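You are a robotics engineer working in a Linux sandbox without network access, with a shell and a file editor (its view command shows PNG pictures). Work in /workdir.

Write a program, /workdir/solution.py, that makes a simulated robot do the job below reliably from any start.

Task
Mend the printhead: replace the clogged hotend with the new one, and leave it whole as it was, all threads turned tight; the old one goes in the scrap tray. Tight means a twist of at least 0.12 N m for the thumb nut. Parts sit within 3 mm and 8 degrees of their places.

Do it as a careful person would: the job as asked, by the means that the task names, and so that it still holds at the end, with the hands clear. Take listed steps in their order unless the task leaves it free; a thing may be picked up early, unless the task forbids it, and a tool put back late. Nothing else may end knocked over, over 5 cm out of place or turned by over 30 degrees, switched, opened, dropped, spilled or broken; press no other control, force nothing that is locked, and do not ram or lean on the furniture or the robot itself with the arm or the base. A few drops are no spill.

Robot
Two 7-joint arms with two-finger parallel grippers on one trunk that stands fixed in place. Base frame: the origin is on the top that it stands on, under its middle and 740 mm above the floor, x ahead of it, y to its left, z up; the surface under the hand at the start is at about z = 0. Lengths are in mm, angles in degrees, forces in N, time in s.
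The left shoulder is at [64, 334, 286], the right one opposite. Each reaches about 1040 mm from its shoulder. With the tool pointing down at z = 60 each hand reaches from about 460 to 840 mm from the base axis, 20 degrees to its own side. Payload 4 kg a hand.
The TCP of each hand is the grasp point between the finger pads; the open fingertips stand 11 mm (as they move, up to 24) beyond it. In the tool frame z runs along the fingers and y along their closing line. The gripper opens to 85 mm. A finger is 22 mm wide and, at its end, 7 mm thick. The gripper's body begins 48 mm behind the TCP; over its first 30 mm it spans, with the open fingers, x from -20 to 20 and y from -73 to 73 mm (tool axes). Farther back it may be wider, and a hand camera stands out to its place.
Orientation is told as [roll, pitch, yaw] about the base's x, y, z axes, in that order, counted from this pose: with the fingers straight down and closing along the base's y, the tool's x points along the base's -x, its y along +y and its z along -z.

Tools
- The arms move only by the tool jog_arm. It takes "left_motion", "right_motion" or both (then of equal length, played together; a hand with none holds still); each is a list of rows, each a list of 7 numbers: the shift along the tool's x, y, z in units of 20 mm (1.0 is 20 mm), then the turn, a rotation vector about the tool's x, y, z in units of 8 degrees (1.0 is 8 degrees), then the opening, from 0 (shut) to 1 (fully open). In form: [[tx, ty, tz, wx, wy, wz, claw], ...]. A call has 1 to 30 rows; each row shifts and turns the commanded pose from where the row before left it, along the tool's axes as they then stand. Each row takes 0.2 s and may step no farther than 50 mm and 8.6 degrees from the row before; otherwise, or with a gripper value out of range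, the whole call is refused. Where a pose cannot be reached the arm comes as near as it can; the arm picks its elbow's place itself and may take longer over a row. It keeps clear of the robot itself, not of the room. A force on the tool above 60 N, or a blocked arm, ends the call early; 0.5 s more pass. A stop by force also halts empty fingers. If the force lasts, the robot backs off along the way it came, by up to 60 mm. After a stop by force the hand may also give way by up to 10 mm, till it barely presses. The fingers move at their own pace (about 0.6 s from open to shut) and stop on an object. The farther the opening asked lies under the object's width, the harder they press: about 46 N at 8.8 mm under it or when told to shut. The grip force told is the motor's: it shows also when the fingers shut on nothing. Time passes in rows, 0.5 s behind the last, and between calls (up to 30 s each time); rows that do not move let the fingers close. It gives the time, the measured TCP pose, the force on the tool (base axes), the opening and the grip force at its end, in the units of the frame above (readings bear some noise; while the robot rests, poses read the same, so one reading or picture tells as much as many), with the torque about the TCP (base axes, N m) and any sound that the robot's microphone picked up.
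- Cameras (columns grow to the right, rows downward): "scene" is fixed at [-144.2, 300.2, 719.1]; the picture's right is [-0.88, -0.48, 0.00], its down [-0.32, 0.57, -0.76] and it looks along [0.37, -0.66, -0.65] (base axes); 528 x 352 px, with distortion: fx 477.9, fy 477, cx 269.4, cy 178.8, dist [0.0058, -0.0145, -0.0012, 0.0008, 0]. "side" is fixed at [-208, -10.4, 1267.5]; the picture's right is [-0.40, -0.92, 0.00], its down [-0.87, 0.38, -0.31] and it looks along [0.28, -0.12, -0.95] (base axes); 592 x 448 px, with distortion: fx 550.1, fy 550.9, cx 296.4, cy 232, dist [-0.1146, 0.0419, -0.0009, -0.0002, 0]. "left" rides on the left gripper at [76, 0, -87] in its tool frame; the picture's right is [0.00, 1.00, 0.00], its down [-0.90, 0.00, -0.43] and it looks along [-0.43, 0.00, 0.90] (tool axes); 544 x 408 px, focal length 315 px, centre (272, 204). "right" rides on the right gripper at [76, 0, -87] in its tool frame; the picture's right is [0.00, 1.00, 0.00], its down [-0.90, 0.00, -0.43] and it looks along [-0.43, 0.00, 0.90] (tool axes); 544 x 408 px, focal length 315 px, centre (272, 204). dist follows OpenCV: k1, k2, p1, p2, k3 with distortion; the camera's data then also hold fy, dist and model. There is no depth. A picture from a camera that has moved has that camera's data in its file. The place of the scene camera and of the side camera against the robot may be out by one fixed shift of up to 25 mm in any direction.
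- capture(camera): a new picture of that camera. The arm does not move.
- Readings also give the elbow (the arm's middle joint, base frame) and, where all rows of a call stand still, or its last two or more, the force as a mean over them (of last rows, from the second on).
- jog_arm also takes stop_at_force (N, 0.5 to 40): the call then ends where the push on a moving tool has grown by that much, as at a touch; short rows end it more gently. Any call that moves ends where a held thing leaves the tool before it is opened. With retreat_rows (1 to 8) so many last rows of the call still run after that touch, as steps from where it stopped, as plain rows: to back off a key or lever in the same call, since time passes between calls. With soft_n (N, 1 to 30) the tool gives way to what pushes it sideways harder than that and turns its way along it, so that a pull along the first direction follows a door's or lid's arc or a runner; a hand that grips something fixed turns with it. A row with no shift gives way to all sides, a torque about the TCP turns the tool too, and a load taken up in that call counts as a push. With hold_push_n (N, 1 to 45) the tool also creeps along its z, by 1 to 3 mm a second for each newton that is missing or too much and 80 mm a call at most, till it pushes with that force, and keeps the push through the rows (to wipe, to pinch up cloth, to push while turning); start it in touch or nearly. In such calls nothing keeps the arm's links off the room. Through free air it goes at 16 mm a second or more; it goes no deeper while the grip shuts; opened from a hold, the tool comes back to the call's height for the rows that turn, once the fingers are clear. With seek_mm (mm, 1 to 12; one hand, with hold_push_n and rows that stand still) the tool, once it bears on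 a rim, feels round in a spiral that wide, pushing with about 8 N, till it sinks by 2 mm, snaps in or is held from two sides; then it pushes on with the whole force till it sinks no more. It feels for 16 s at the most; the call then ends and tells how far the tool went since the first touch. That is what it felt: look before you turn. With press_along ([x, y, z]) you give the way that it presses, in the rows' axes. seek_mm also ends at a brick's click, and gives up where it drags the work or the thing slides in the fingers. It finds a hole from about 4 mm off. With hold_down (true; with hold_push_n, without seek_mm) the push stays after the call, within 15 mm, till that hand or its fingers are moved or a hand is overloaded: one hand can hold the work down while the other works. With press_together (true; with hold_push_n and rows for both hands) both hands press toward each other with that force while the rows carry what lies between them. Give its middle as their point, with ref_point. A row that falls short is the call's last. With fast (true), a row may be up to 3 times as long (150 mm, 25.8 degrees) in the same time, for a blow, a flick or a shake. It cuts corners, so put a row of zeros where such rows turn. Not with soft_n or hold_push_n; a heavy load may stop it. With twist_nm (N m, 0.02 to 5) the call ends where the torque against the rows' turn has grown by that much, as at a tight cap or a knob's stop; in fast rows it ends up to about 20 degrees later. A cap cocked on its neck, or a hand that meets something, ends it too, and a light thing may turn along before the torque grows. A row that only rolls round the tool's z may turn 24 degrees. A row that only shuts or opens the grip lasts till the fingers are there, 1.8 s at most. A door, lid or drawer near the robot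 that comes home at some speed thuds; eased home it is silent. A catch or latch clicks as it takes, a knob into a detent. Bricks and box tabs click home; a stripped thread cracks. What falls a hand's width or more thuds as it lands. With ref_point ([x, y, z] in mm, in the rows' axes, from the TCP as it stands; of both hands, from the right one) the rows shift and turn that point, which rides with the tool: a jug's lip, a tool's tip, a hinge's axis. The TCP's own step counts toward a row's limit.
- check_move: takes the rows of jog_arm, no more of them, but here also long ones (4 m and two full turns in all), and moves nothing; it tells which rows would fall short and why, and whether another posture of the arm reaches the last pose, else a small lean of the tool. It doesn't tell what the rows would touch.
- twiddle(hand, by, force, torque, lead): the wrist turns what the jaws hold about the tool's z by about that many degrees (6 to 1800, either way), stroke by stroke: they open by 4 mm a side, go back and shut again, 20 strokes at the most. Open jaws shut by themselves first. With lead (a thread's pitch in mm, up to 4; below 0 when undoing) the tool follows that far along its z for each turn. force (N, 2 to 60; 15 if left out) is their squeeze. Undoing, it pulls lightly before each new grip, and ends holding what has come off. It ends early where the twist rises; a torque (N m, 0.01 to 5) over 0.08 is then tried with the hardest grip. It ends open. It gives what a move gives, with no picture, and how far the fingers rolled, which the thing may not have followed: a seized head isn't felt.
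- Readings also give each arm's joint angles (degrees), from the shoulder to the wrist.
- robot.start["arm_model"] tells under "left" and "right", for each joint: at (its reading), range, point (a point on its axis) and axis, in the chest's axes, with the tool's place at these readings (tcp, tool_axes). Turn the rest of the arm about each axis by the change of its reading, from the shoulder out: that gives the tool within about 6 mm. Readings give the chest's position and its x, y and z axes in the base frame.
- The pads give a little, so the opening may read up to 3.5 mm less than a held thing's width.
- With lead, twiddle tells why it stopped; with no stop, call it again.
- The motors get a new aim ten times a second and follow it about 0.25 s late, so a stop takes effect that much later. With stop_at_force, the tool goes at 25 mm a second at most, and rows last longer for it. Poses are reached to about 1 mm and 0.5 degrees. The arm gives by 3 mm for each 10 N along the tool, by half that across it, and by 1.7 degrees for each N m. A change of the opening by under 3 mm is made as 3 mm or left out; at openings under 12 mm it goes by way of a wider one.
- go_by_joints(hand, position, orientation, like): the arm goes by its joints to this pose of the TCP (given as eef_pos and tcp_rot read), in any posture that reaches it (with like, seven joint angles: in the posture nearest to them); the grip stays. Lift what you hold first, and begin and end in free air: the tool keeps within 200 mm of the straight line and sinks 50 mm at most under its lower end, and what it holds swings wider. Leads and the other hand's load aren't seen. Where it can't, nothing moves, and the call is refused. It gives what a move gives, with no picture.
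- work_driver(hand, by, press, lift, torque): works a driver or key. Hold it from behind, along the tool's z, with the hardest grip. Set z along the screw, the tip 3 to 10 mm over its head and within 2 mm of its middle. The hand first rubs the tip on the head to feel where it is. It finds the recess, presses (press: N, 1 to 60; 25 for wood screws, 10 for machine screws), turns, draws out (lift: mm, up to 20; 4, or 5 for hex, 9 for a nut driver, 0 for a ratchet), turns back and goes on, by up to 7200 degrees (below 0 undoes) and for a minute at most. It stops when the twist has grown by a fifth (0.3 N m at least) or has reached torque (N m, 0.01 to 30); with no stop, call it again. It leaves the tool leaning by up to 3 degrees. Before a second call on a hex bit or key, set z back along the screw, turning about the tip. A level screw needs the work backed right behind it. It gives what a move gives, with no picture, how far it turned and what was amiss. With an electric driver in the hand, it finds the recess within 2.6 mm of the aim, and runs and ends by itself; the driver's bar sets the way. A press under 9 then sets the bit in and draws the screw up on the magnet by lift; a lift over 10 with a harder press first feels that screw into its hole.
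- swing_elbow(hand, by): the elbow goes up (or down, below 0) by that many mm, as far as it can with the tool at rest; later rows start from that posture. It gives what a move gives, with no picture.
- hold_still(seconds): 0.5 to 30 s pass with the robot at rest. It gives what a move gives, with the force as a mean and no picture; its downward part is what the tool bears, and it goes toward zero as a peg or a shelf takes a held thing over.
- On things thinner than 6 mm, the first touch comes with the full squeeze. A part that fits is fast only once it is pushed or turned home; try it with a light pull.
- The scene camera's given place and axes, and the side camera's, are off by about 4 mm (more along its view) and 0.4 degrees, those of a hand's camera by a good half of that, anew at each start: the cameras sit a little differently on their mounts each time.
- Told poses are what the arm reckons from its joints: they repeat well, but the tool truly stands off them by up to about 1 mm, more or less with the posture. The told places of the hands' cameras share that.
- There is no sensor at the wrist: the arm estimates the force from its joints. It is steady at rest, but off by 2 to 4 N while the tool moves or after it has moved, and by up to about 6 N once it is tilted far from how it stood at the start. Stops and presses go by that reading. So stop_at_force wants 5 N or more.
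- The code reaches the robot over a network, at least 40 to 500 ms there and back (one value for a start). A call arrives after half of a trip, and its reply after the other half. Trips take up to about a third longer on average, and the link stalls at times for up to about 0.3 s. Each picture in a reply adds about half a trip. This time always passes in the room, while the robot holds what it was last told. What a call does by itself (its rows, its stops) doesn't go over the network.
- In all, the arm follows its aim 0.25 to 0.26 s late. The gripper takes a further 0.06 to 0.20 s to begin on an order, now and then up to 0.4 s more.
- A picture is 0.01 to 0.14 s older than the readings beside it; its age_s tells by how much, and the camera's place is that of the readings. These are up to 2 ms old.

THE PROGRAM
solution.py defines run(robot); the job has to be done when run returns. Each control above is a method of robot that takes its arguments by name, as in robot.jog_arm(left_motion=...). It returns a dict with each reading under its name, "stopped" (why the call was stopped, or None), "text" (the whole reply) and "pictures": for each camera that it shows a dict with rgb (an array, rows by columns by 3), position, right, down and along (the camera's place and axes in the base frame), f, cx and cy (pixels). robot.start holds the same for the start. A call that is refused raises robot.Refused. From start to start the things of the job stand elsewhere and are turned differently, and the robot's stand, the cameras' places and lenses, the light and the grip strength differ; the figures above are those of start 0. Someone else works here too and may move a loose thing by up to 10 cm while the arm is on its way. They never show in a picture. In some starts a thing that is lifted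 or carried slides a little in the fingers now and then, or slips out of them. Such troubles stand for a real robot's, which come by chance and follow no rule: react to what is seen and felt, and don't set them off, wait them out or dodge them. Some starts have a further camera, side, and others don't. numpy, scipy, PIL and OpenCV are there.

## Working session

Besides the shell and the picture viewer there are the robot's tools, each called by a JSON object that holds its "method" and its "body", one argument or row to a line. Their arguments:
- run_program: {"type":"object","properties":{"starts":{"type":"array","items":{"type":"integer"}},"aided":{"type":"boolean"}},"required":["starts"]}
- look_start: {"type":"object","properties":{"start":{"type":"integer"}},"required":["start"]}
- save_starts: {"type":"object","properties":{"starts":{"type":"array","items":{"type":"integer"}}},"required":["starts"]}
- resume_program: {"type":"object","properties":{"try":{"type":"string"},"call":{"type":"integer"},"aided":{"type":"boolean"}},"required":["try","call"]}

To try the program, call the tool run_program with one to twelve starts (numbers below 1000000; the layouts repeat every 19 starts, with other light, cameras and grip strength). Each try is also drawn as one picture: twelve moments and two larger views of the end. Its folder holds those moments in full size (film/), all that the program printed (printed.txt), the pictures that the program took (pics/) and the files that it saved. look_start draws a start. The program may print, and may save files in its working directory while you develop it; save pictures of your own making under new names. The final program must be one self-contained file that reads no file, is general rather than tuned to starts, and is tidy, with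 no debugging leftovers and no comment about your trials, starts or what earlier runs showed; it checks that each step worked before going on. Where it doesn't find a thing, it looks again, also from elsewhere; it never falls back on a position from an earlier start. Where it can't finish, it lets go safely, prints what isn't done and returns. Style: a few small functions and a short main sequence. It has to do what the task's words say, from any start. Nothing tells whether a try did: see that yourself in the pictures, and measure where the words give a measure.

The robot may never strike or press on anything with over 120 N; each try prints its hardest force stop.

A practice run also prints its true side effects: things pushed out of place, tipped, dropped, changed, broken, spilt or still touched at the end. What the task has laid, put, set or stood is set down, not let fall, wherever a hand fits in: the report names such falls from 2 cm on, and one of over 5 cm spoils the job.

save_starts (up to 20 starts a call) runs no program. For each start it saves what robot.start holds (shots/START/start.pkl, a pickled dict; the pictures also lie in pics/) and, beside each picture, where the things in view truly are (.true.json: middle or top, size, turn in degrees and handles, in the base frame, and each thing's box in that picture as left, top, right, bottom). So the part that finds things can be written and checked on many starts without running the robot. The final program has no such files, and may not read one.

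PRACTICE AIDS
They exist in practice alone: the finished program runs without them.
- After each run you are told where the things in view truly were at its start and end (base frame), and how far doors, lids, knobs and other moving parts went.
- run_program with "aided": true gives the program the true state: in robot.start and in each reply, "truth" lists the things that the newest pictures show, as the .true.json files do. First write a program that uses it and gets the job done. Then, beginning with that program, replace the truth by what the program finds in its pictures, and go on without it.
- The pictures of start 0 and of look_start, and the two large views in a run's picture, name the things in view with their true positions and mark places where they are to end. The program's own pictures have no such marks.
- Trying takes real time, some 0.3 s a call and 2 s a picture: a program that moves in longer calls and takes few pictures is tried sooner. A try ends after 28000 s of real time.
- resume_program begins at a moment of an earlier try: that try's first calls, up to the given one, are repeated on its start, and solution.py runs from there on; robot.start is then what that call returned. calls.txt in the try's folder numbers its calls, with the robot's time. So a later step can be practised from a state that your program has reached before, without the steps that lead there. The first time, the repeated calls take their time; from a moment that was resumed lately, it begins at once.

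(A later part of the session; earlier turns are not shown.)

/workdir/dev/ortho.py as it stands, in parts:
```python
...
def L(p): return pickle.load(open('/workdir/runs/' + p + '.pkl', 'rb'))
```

```bash
cd /workdir; ls; ls runs; cat dev/base.py; cat dev/ortho.py; cat dev/p.sh dev/q.sh
```

```text
dev
pics
runs
shots
solution.py
start0
v
002_start0
003_start0
004_start0
005_start1
005_start4
006_start0
007_start0
008_start0
009_start4
010_start20
010_start21
010_start22
010_start23
010_start26
010_start28
010_start30
010_start31
010_start33
010_start34
010_start36
010_start37
import numpy as np, cv2, pickle
from scipy.spatial.transform import Rotation as Rot
np.set_printoptions(precision=2, suppress=True, linewidth=200)
R0 = np.diag([-1., 1., -1.])
def rot(roll=0, pitch=0, yaw=0):
    return Rot.from_euler('xyz', [roll, pitch, yaw], degrees=True).as_matrix() @ R0
def rpy(R):
    return Rot.from_matrix(R @ R0).as_euler('xyz', degrees=True)
class Hand:
    def __init__(s, robot, name):
        s.r, s.n = robot, name
        s.take(robot.start); s.claw = min(1., s.gap / 85)
    def take(s, o):
        s.o = o; s.p = np.array(o[s.n + '_eef_pos']); s.R = rot(*o[s.n + '_tcp_rot'])
        s.gap = o[s.n + '_finger_gap']; s.F = np.array(o[s.n + '_force']); s.q = np.array(o[s.n + '_joint angles'])
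        return o
    def rows(s, p, R, step=40, turn=8, n=None):
        rv = Rot.from_matrix(s.R.T @ R).as_rotvec(degrees=True)
        d = np.array(p, float) - s.p
        n = n or int(max(1, np.ceil(np.linalg.norm(d) / step), np.ceil(np.linalg.norm(rv) / turn)))
        out = []; Rc = s.R
        for i in range(n):
            out.append([*(Rc.T @ d / n / 20), *(rv / n / 8), s.claw])
            Rc = Rc @ Rot.from_rotvec(rv / n, degrees=True).as_matrix()
        return [[float(x) for x in r] for r in out]
    def jog(s, rows, **k):
        return s.take(s.r.jog_arm(**{s.n + '_motion': rows}, **k))
    def go(s, p, R=None, step=40, gap=None, **k):
        if gap is not None: s.claw = gap / 85
        rows = s.rows(p, s.R if R is None else R, step)
        for i in range(0, len(rows), 30):
            o = s.jog(rows[i:i + 30], **k)
            if o['stopped']: break
        s.say('go %s' % np.array(p, float)); return o
    def grip(s, gap):
        s.claw = gap / 85
        o = s.jog([[0, 0, 0, 0, 0, 0, s.claw]]); s.say('grip %s' % gap); return o
    def say(s, t):
        print(s.n, t, '->', s.p, rpy(s.R), 'gap', s.gap, 'gf', s.o[s.n + '_grip_force'], 'F', s.F, 'T', s.o[s.n + '_ft_torque'], 'q', s.q, 'stop', s.o['stopped'], 't', s.o['time_s'])
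    def look(s, name, cam=None):
        o = s.r.capture(camera=cam or s.n); pic = o['pictures'][cam or s.n]
        pickle.dump(dict(pic, tcp=s.p, R=s.R, gap=s.gap), open(name + '.pkl', 'wb'))
        cv2.imwrite(name + '.png', pic['rgb'][..., ::-1]); return pic
def truth(o, key):
    return [(t['name'], t.get('centre'), t['yaw'], t.get('tilt')) for t in o.get('truth', []) if key in t['name']]
def extra(o):
    return {k: v for k, v in o.items() if not k.startswith(('left_', 'right_', 'chest')) and k not in ('text', 'pictures', 'truth')}
def fk(model, q, chest=np.array([0, 0, 286.])):
    R = np.eye(3); t = np.zeros(3); pts = []; axs = []
    for p, a, d in zip(np.array(model['point']), np.array(model['axis']), np.radians(np.array(q, float) - model['at'])):
        pts.append(R @ p + t + chest); axs.append(R @ a)
        Ri = Rot.from_rotvec(a / np.linalg.norm(a) * d).as_matrix()
        t = t + R @ (p - Ri @ p); R = R @ Ri
    return R @ np.array(model['tcp']) + t + chest, R @ np.array(model['tool_axes']).T, np.array(pts), np.array(axs)
def byjoints(H, q):
    p, R, _, _ = fk(H.r.start['arm_model'][H.n], q)
    H.take(H.r.go_by_joints(hand=H.n, position=[float(x) for x in p], orientation=[float(x) for x in rpy(R)], like=[float(x) for x in q])); H.say('joints %s' % p)
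def check(H, *poses):
    p0, R0_ = H.p, H.R; rows = []
    for p, R in poses:
        rows += H.rows(p, R, step=100, turn=30); H.p, H.R = np.array(p, float), R
    H.p, H.R = p0, R0_
    return H.r.check_move(**{H.n + '_motion': rows})['text'], len(rows)
import numpy as np, cv2, pickle
def proj(pic, P):
    d = np.asarray(P, float) - pic['position']
    z = d @ pic['along']
    return np.stack([pic['cx'] + pic['f'] * (d @ pic['right']) / z, pic['cy'] + pic['f'] * (d @ pic['down']) / z], -1)
def ortho(pic, c, z, half, s, ang=0, grid=10):
    u = (np.arange(int(2*half[0]*s)) / s - half[0]); v = -(np.arange(int(2*half[1]*s)) / s - half[1])
    U, V = np.meshgrid(u, v); a = np.radians(ang)
    P = np.stack([c[0] + U*np.cos(a) - V*np.sin(a), c[1] + U*np.sin(a) + V*np.cos(a), U*0 + z], -1)
    m = proj(pic, P).astype(np.float32)
    im = cv2.remap(np.ascontiguousarray(pic['rgb'][..., ::-1]), m[..., 0], m[..., 1], cv2.INTER_CUBIC)
    if grid:
      for x in range(-(half[0]//grid)*grid, half[0], grid):
        for y in range(-(half[1]//grid)*grid, half[1], grid):
            cv2.drawMarker(im, (int((x+half[0])*s), int((half[1]-y)*s)), (0,255,0) if x or y else (255,0,255), cv2.MARKER_CROSS, 7)
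    return im
def L(p): return pickle.load(open('/workdir/runs/' + p + '.pkl', 'rb'))
sed -e 's/; the commanded pose now.*got//; s/the force on the tool changed by as much as was asked/force/; s/^left //; s/ T \[[^]]*\]//; s/  */ /g' | cut -c1-260
sed -e 's/; the commanded pose now.*got//; s/the force on the tool changed by as much as was asked/force/; s/^left //; s/ q \[[^]]*\]//; s/  */ /g; s/stop None//; s/{.stopped.: None, .time_s.: [0-9.]*}//' | cut -c1-260
```

```bash
cd /workdir; cat dev/e8.py; ls runs/010_start20 runs/010_start20/*/ | head -60; cat shots/0/pics/000_left.true.json 2>/dev/null | head -80; ls shots/0 shots/0/pics
```

```text
def run(robot):
    L = Hand(robot, 'left'); Rt = Hand(robot, 'right')
    L.say = Rt.say = lambda t: None
    def look(H, name):
        o = robot.capture(camera=H.n); pic = o['pictures'][H.n]
        pickle.dump(dict(pic, tcp=H.p, R=H.R, gap=H.gap, truth=o['truth']), open(name + '.pkl', 'wb')); return o
    c = np.array([t['centre'] for t in robot.start['truth'] if t['name'] == 'fan cover'][0]); c[2] = 0
    L.go([L.p[0], L.p[1], 380]); Rt.go([Rt.p[0], Rt.p[1], 380])
    if c[1] < -200:
        Rt.go([260,-560,350], rot(0,0,130)); look(Rt, 'r1')
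        Rt.go([60,-620,330], rot(0,0,90)); look(Rt, 'r2')
    byjoints(Rt, [0,-25,90,110,30,70,-90])
    L.go([270,-120,370], rot(0,0,0)); look(L, 's1')
    L.go([270,-100,330], rot(0,0,90)); look(L, 's2')
    L.go([270,-100,330], rot(0,0,180)); look(L, 's3')
    L.go([140,-130,330], rot(0,0,180)); o = look(L, 's4')
    L.go(c + [40,0,200], rot(0,0,180)); L.go(c + [25,0,150]); look(L, 'h1')
    L.go(c + [10,40,150], rot(0,0,90)); look(L, 'h2')
    L.go([170,-130,170], rot(0,0,200)); look(L, 'h3')
    print([(t['name'], t.get('centre')) for t in o['truth']])
runs/010_start20:
calls.txt
film
film.png
h1.pkl
h2.pkl
h3.pkl
pics
printed.txt
s1.pkl
s2.pkl
s3.pkl
s4.pkl
solution.py

runs/010_start20/film/:
00_0s.png
01_0s.png
02_5s.png
03_5s.png
04_11s.png
05_11s.png
06_16s.png
07_16s.png
08_22s.png
09_22s.png
10_26s.png
11_26s.png

runs/010_start20/pics/:
000_left.json
000_left.png
000_right.json
000_right.png
000_scene.json
000_scene.png
000_side.json
000_side.png
006_left.json
006_left.png
009_left.json
009_left.png
011_left.json
011_left.png
014_left.json
014_left.png
017_left.json
017_left.png
020_left.json
020_left.png
022_left.json
022_left.png
{"time_s": 0.0, "things": [{"name": "new hotend", "centre": [70.0, -163.0, 7.0], "size": [22.0, 50.0, 14.0], "yaw": -57.0, "tilt": 0, "foot_top_z": [0.0, 14.0]}, {"name": "fan cover", "centre": [170.0, -100.0, 61.0], "size": [88.0, 46.0, 12.0], "yaw": -90.0, "tilt": 0, "foot_top_z": [55.0, 67.0]}, {"name": "thumb nut", "centre": [170.0, -66.0, 72.0], "size": [18.0, 18.0, 11.0], "yaw": -90.0, "tilt": 0, "foot_top_z": [67.0, 78.0]}, {"name": "thumb nut", "centre": [170.0, -134.0, 72.0], "size": [18.0, 18.0, 11.0], "yaw": -90.0, "tilt": 0, "foot_top_z": [67.0, 78.0]}, {"name": "clogged hotend", "centre": [158.0, -100.0, 43.0], "size":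 [22.0, 50.0, 14.0], "yaw": -90.0, "tilt": 0, "foot_top_z": [36.0, 50.0]}, {"name": "scrap", "top": [190.0, -301.0, 4.0], "size": [114.0, 84.0], "yaw": -68.0}, {"name": "leaflet", "centre": [416.0, -192.0, 133.0], "size": [420.0, 193.0, 265.0], "yaw": -98.0, "tilt": 0, "foot_top_z": [0.0, 265.0], "box": [0, 53, 371, 337]}, {"name": "scrap tray", "centre": [190.0, -301.0, 11.0], "size": [120.0, 90.0, 22.0], "yaw": -68.0, "tilt": 0, "foot_top_z": [0.0, 22.0], "box": [32, 0, 86, 17]}, {"name": "parts rest", "centre": [169.0, 47.0, 6.0], "size": [60.0, 150.0, 12.0], "yaw": -108.0, "tilt": 0, "foot_top_z": [0.0, 12.0], "box": [365, 0, 380, 15]}]}shots/0:
pics
start.pkl

shots/0/pics:
000_left.json
000_left.png
000_left.true.json
000_right.json
000_right.png
000_right.true.json
000_scene.json
000_scene.png
000_scene.true.json
000_side.json
000_side.png
000_side.true.json
```

```bash
cd /workdir; cat > dev/mont.py <<'E'
import sys, numpy as np, cv2, pickle
sys.path.insert(0,'/workdir/dev')
from ortho import L
def mont(ims, cols, out, s=1):
    h = max(i.shape[0] for i in ims); w = max(i.shape[1] for i in ims)
    rows = -(-len(ims)//cols); M = np.zeros((rows*h, cols*w, 3), np.uint8)
    for k, i in enumerate(ims):
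        M[k//cols*h:k//cols*h+i.shape[0], k%cols*w:k%cols*w+i.shape[1]] = i if i.ndim == 3 else i[..., None]
    if s != 1: M = cv2.resize(M, None, fx=s, fy=s, interpolation=cv2.INTER_AREA if s < 1 else cv2.INTER_CUBIC)
    cv2.imwrite(out, M)
if __name__ == '__main__':
    mont([np.ascontiguousarray(L(p)['rgb'][..., ::-1]) for p in sys.argv[3:]], int(sys.argv[2]), sys.argv[1])
E
python dev/mont.py v/a.png 3 010_start23/{s1,s2,s3,s4,h1,h2,h3,r1,r2}
python dev/mont.py v/b.png 4 010_start{20,21,22,23,26,28,30,31,33,34,36,37}/h1
```

```text
(no output)
```

View /workdir/v/a.png

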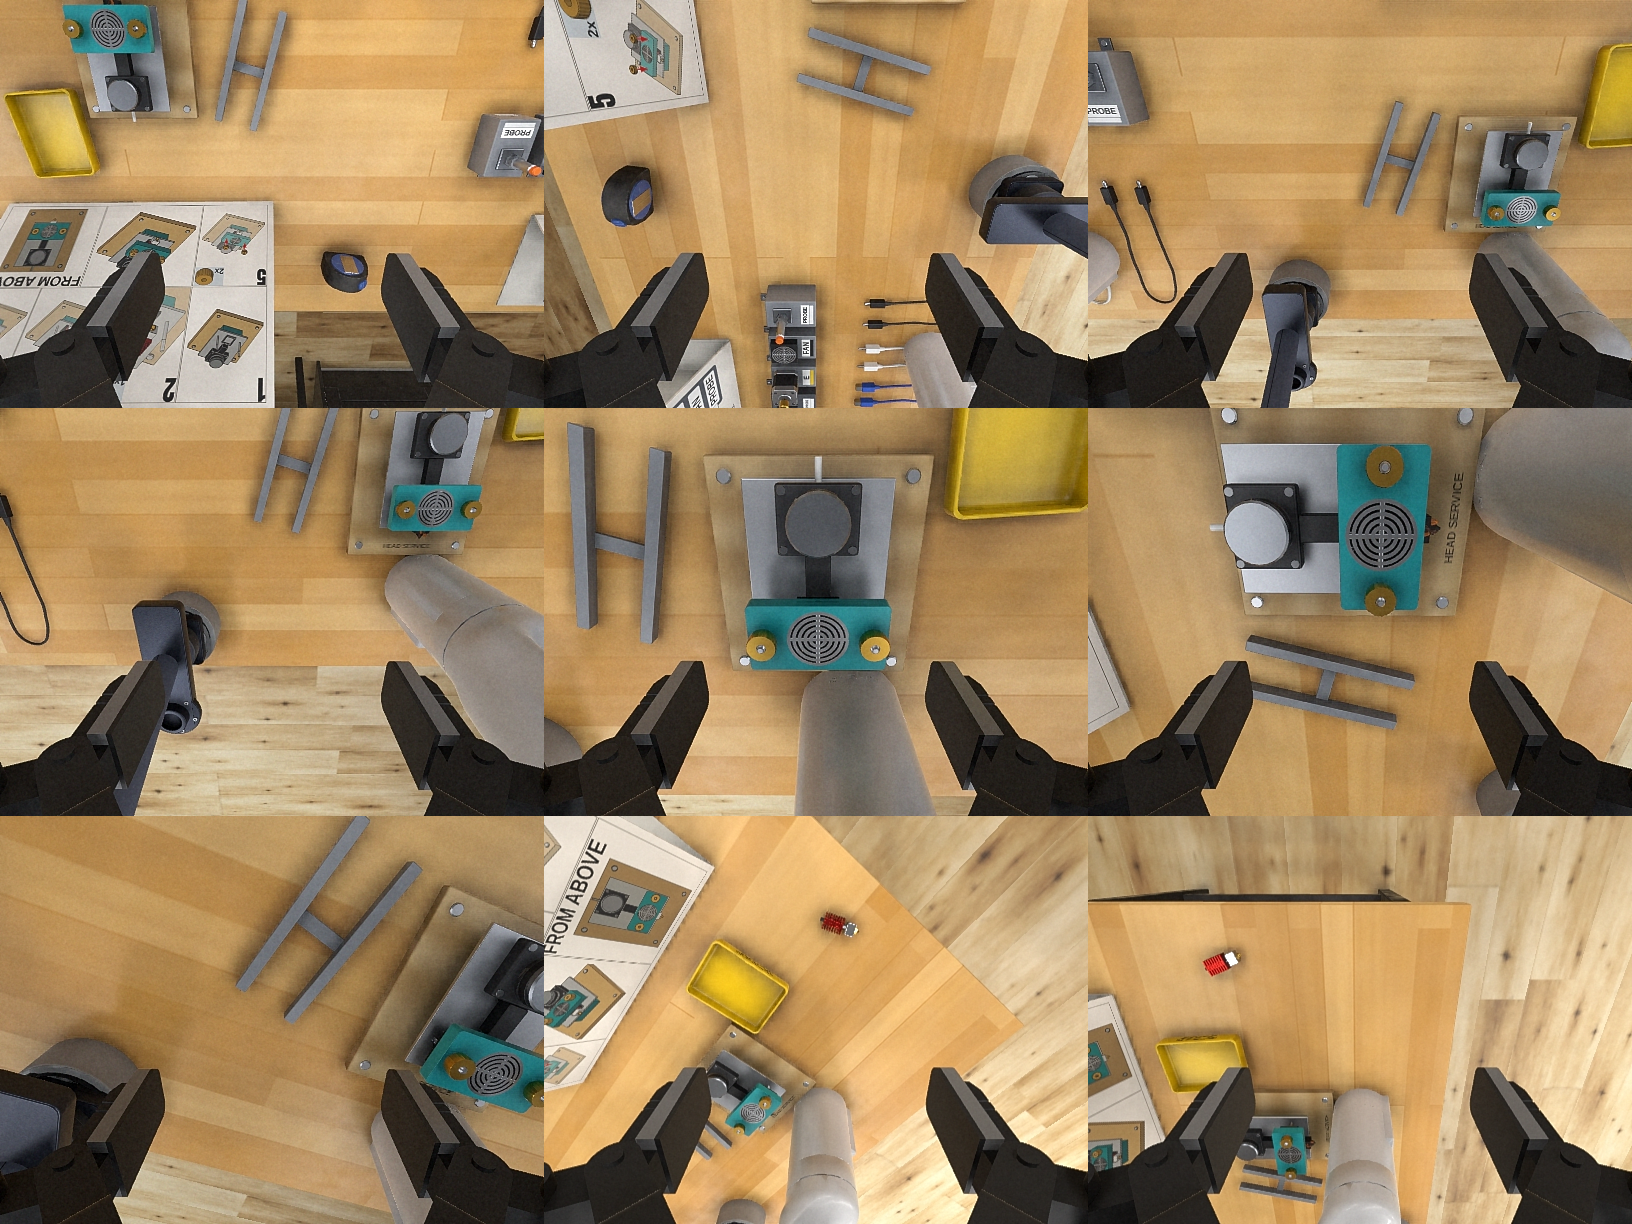

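View /workdir/v/b.png

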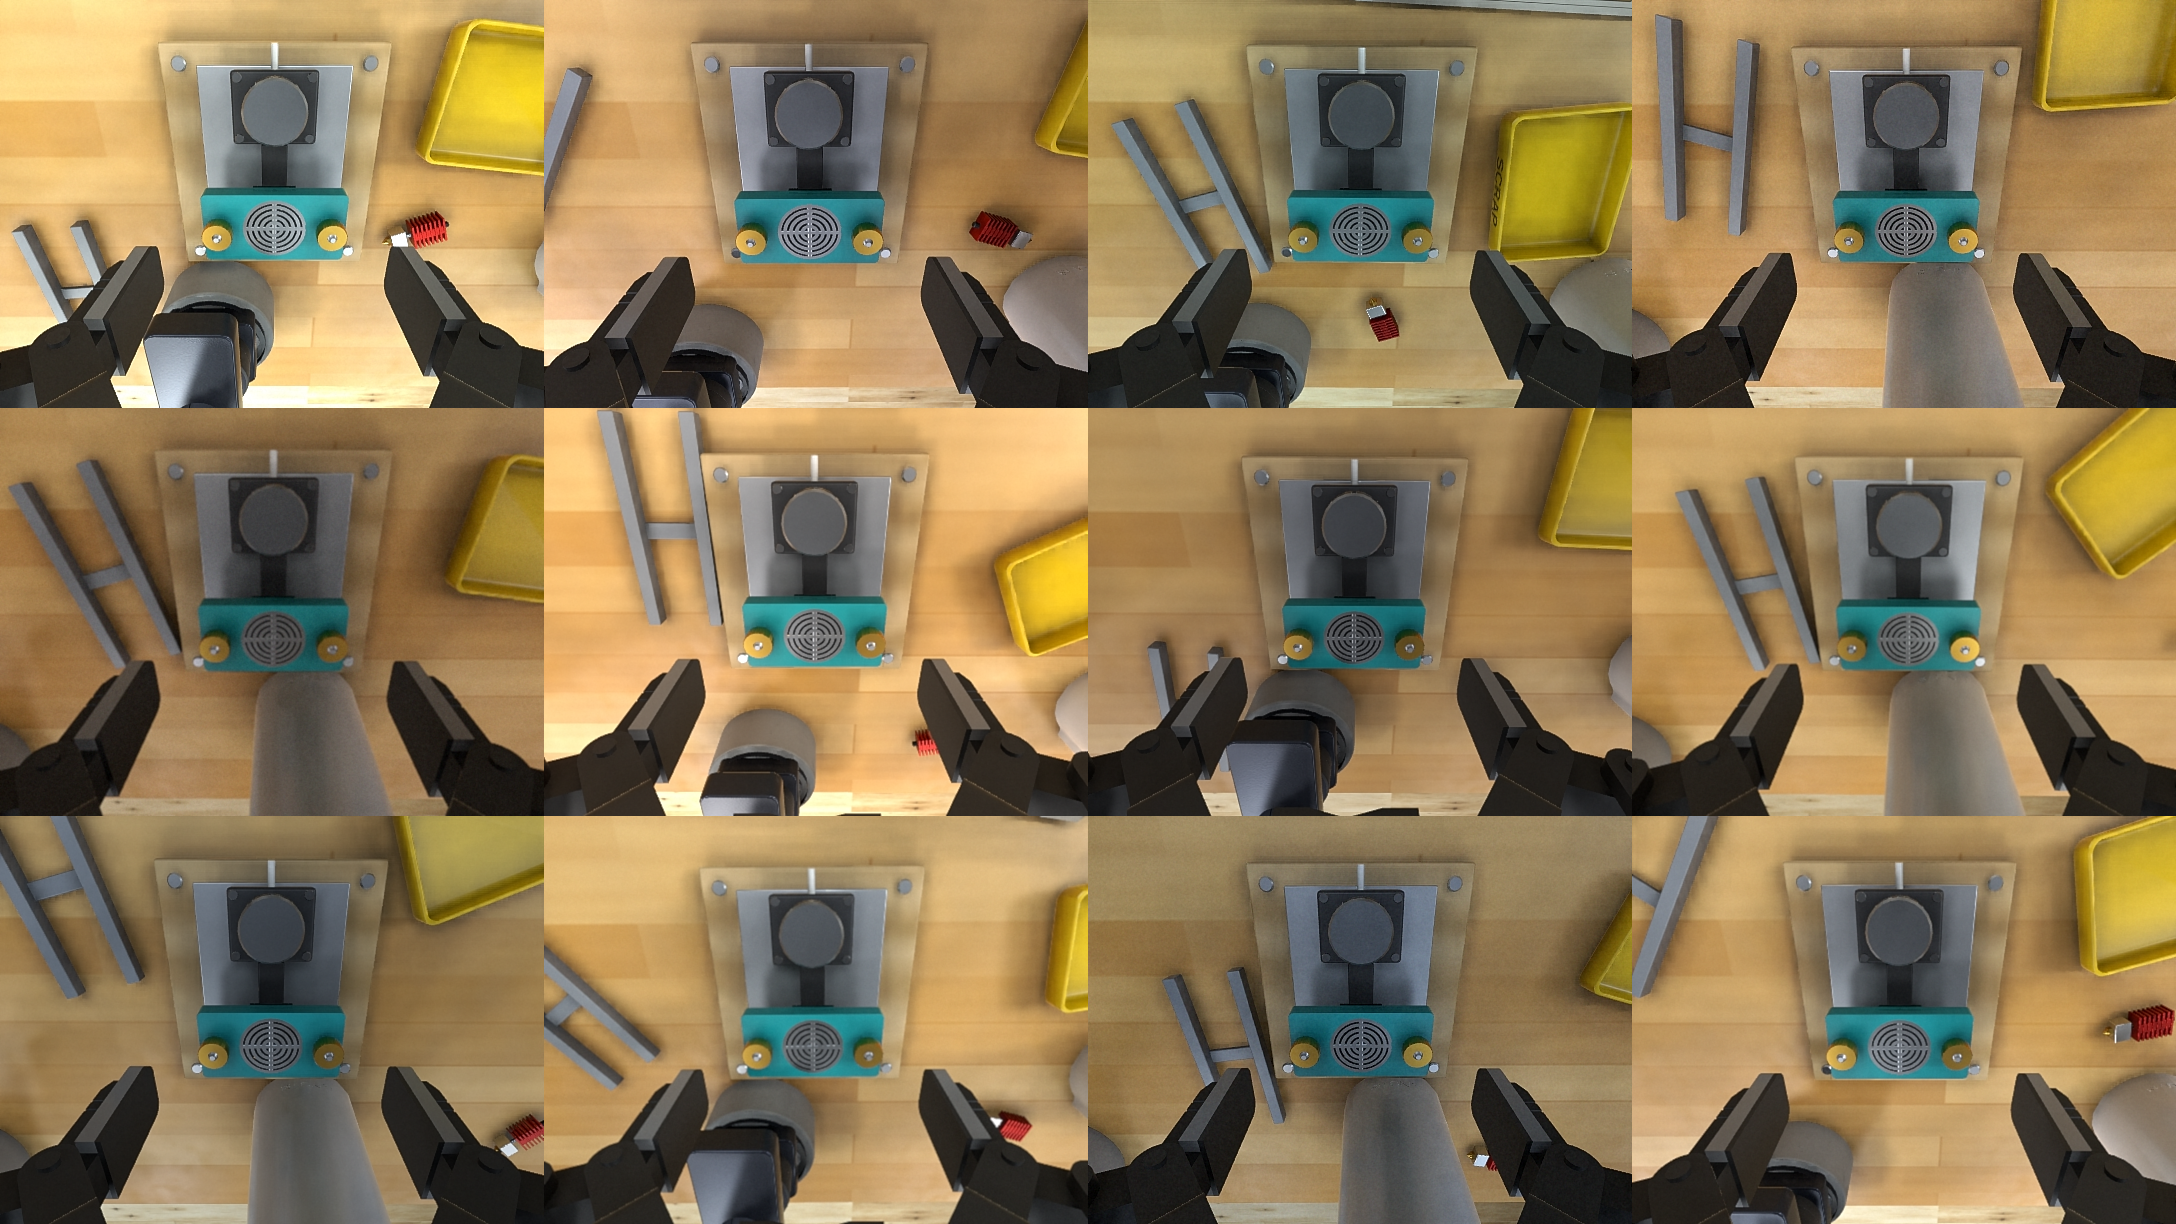

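```bash
cd /workdir; cat > dev/t1.py <<'E'
import sys; sys.path.insert(0,'/workdir/dev')
from mont import *
ims=[]
for p in ['010_start20/s1','010_start26/s3','010_start36/s3','010_start23/r2']:
    pic=L(p); im=pic['rgb'][230:370,:,::-1]
    print(p,pic['f'],pic['cx'],pic['cy'],pic['gap'], pic['R'].T@(pic['position']-pic['tcp']), pic['R'].T@pic['along'], pic['R'].T@pic['right'])
    im=np.hstack([im[:,50:190],im[:,360:500]])
    im=(255*(im/255.)**.6).astype(np.uint8)
    ims.append(cv2.resize(im,None,fx=3.5,fy=3.5,interpolation=cv2.INTER_CUBIC))
mont(ims,2,'v/a.png')
E
python dev/t1.py
```

```text
010_start20/s1 314.6 272.0 204.0 85.2 [ 76.59619389   0.45213615 -87.16724531] [-0.42995124 -0.00227569  0.90280371] [2.79252113e-06 9.99997081e-01 2.54532227e-03]
010_start26/s3 314.6 272.0 204.0 85.1 [ 75.80677688   1.06440505 -87.04016097] [-0.43016259 -0.00160368  0.90271505] [-2.26931254e-03  1.00001400e+00  7.01408153e-04]
010_start36/s3 314.6 272.0 204.0 85.2 [ 75.26085457   0.26110073 -87.9071419 ] [-4.30633605e-01 -1.86676358e-04  9.02557590e-01] [1.10511658e-03 1.00000996e+00 8.05797396e-04]
010_start23/r2 314.6 272.0 204.0 85.3 [ 75.05248807  -0.36927414 -86.86914107] [-0.43047822  0.00095143  0.90255005] [-4.43235274e-04  1.00000075e+00 -1.20077542e-03]
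```

View /workdir/v/a.png

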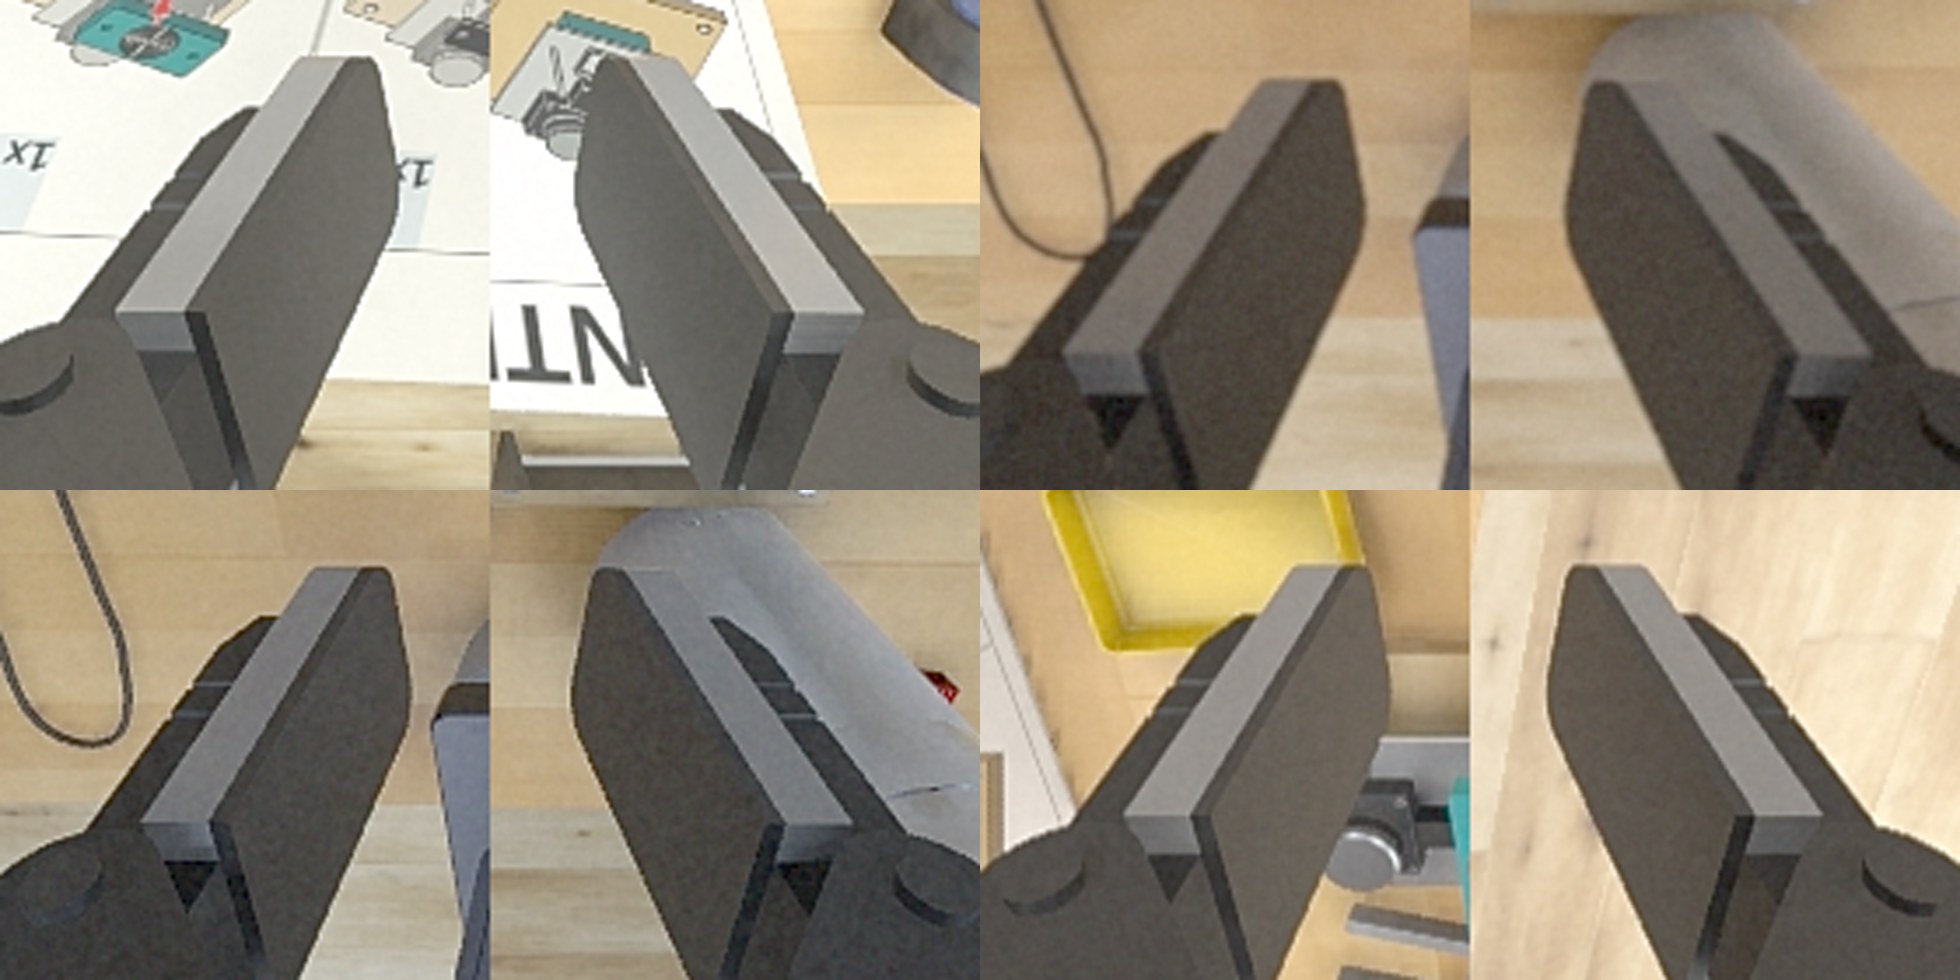

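```bash
cd /workdir; ls runs/004_start0/*.pkl runs/006_start0/*.pkl runs/007_start0/*.pkl runs/008_start0/*.pkl | tr '\n' ' '; python dev/mont.py v/a.png 4 004_start0/{off66,up66,nutdown66,nutdown134,c1,c2,c3,c4,c5,c6,d1,d2}; python dev/mont.py v/b.png 4 004_start0/{d3,d4,d5,h1,h2,h3,h4,h5,p1,p2,p3,p4}
```

```text
runs/004_start0/c1.pkl runs/004_start0/c2.pkl runs/004_start0/c3.pkl runs/004_start0/c4.pkl runs/004_start0/c5.pkl runs/004_start0/c6.pkl runs/004_start0/d1.pkl runs/004_start0/d2.pkl runs/004_start0/d3.pkl runs/004_start0/d4.pkl runs/004_start0/d5.pkl runs/004_start0/h1.pkl runs/004_start0/h2.pkl runs/004_start0/h3.pkl runs/004_start0/h4.pkl runs/004_start0/h5.pkl runs/004_start0/nutdown134.pkl runs/004_start0/nutdown66.pkl runs/004_start0/off134.pkl runs/004_start0/off66.pkl runs/004_start0/p1.pkl runs/004_start0/p2.pkl runs/004_start0/p3.pkl runs/004_start0/p4.pkl runs/004_start0/up134.pkl runs/004_start0/up66.pkl runs/006_start0/a.pkl runs/006_start0/b.pkl runs/007_start0/a.pkl ls: cannot access 'runs/008_start0/*.pkl': No such file or directory
```

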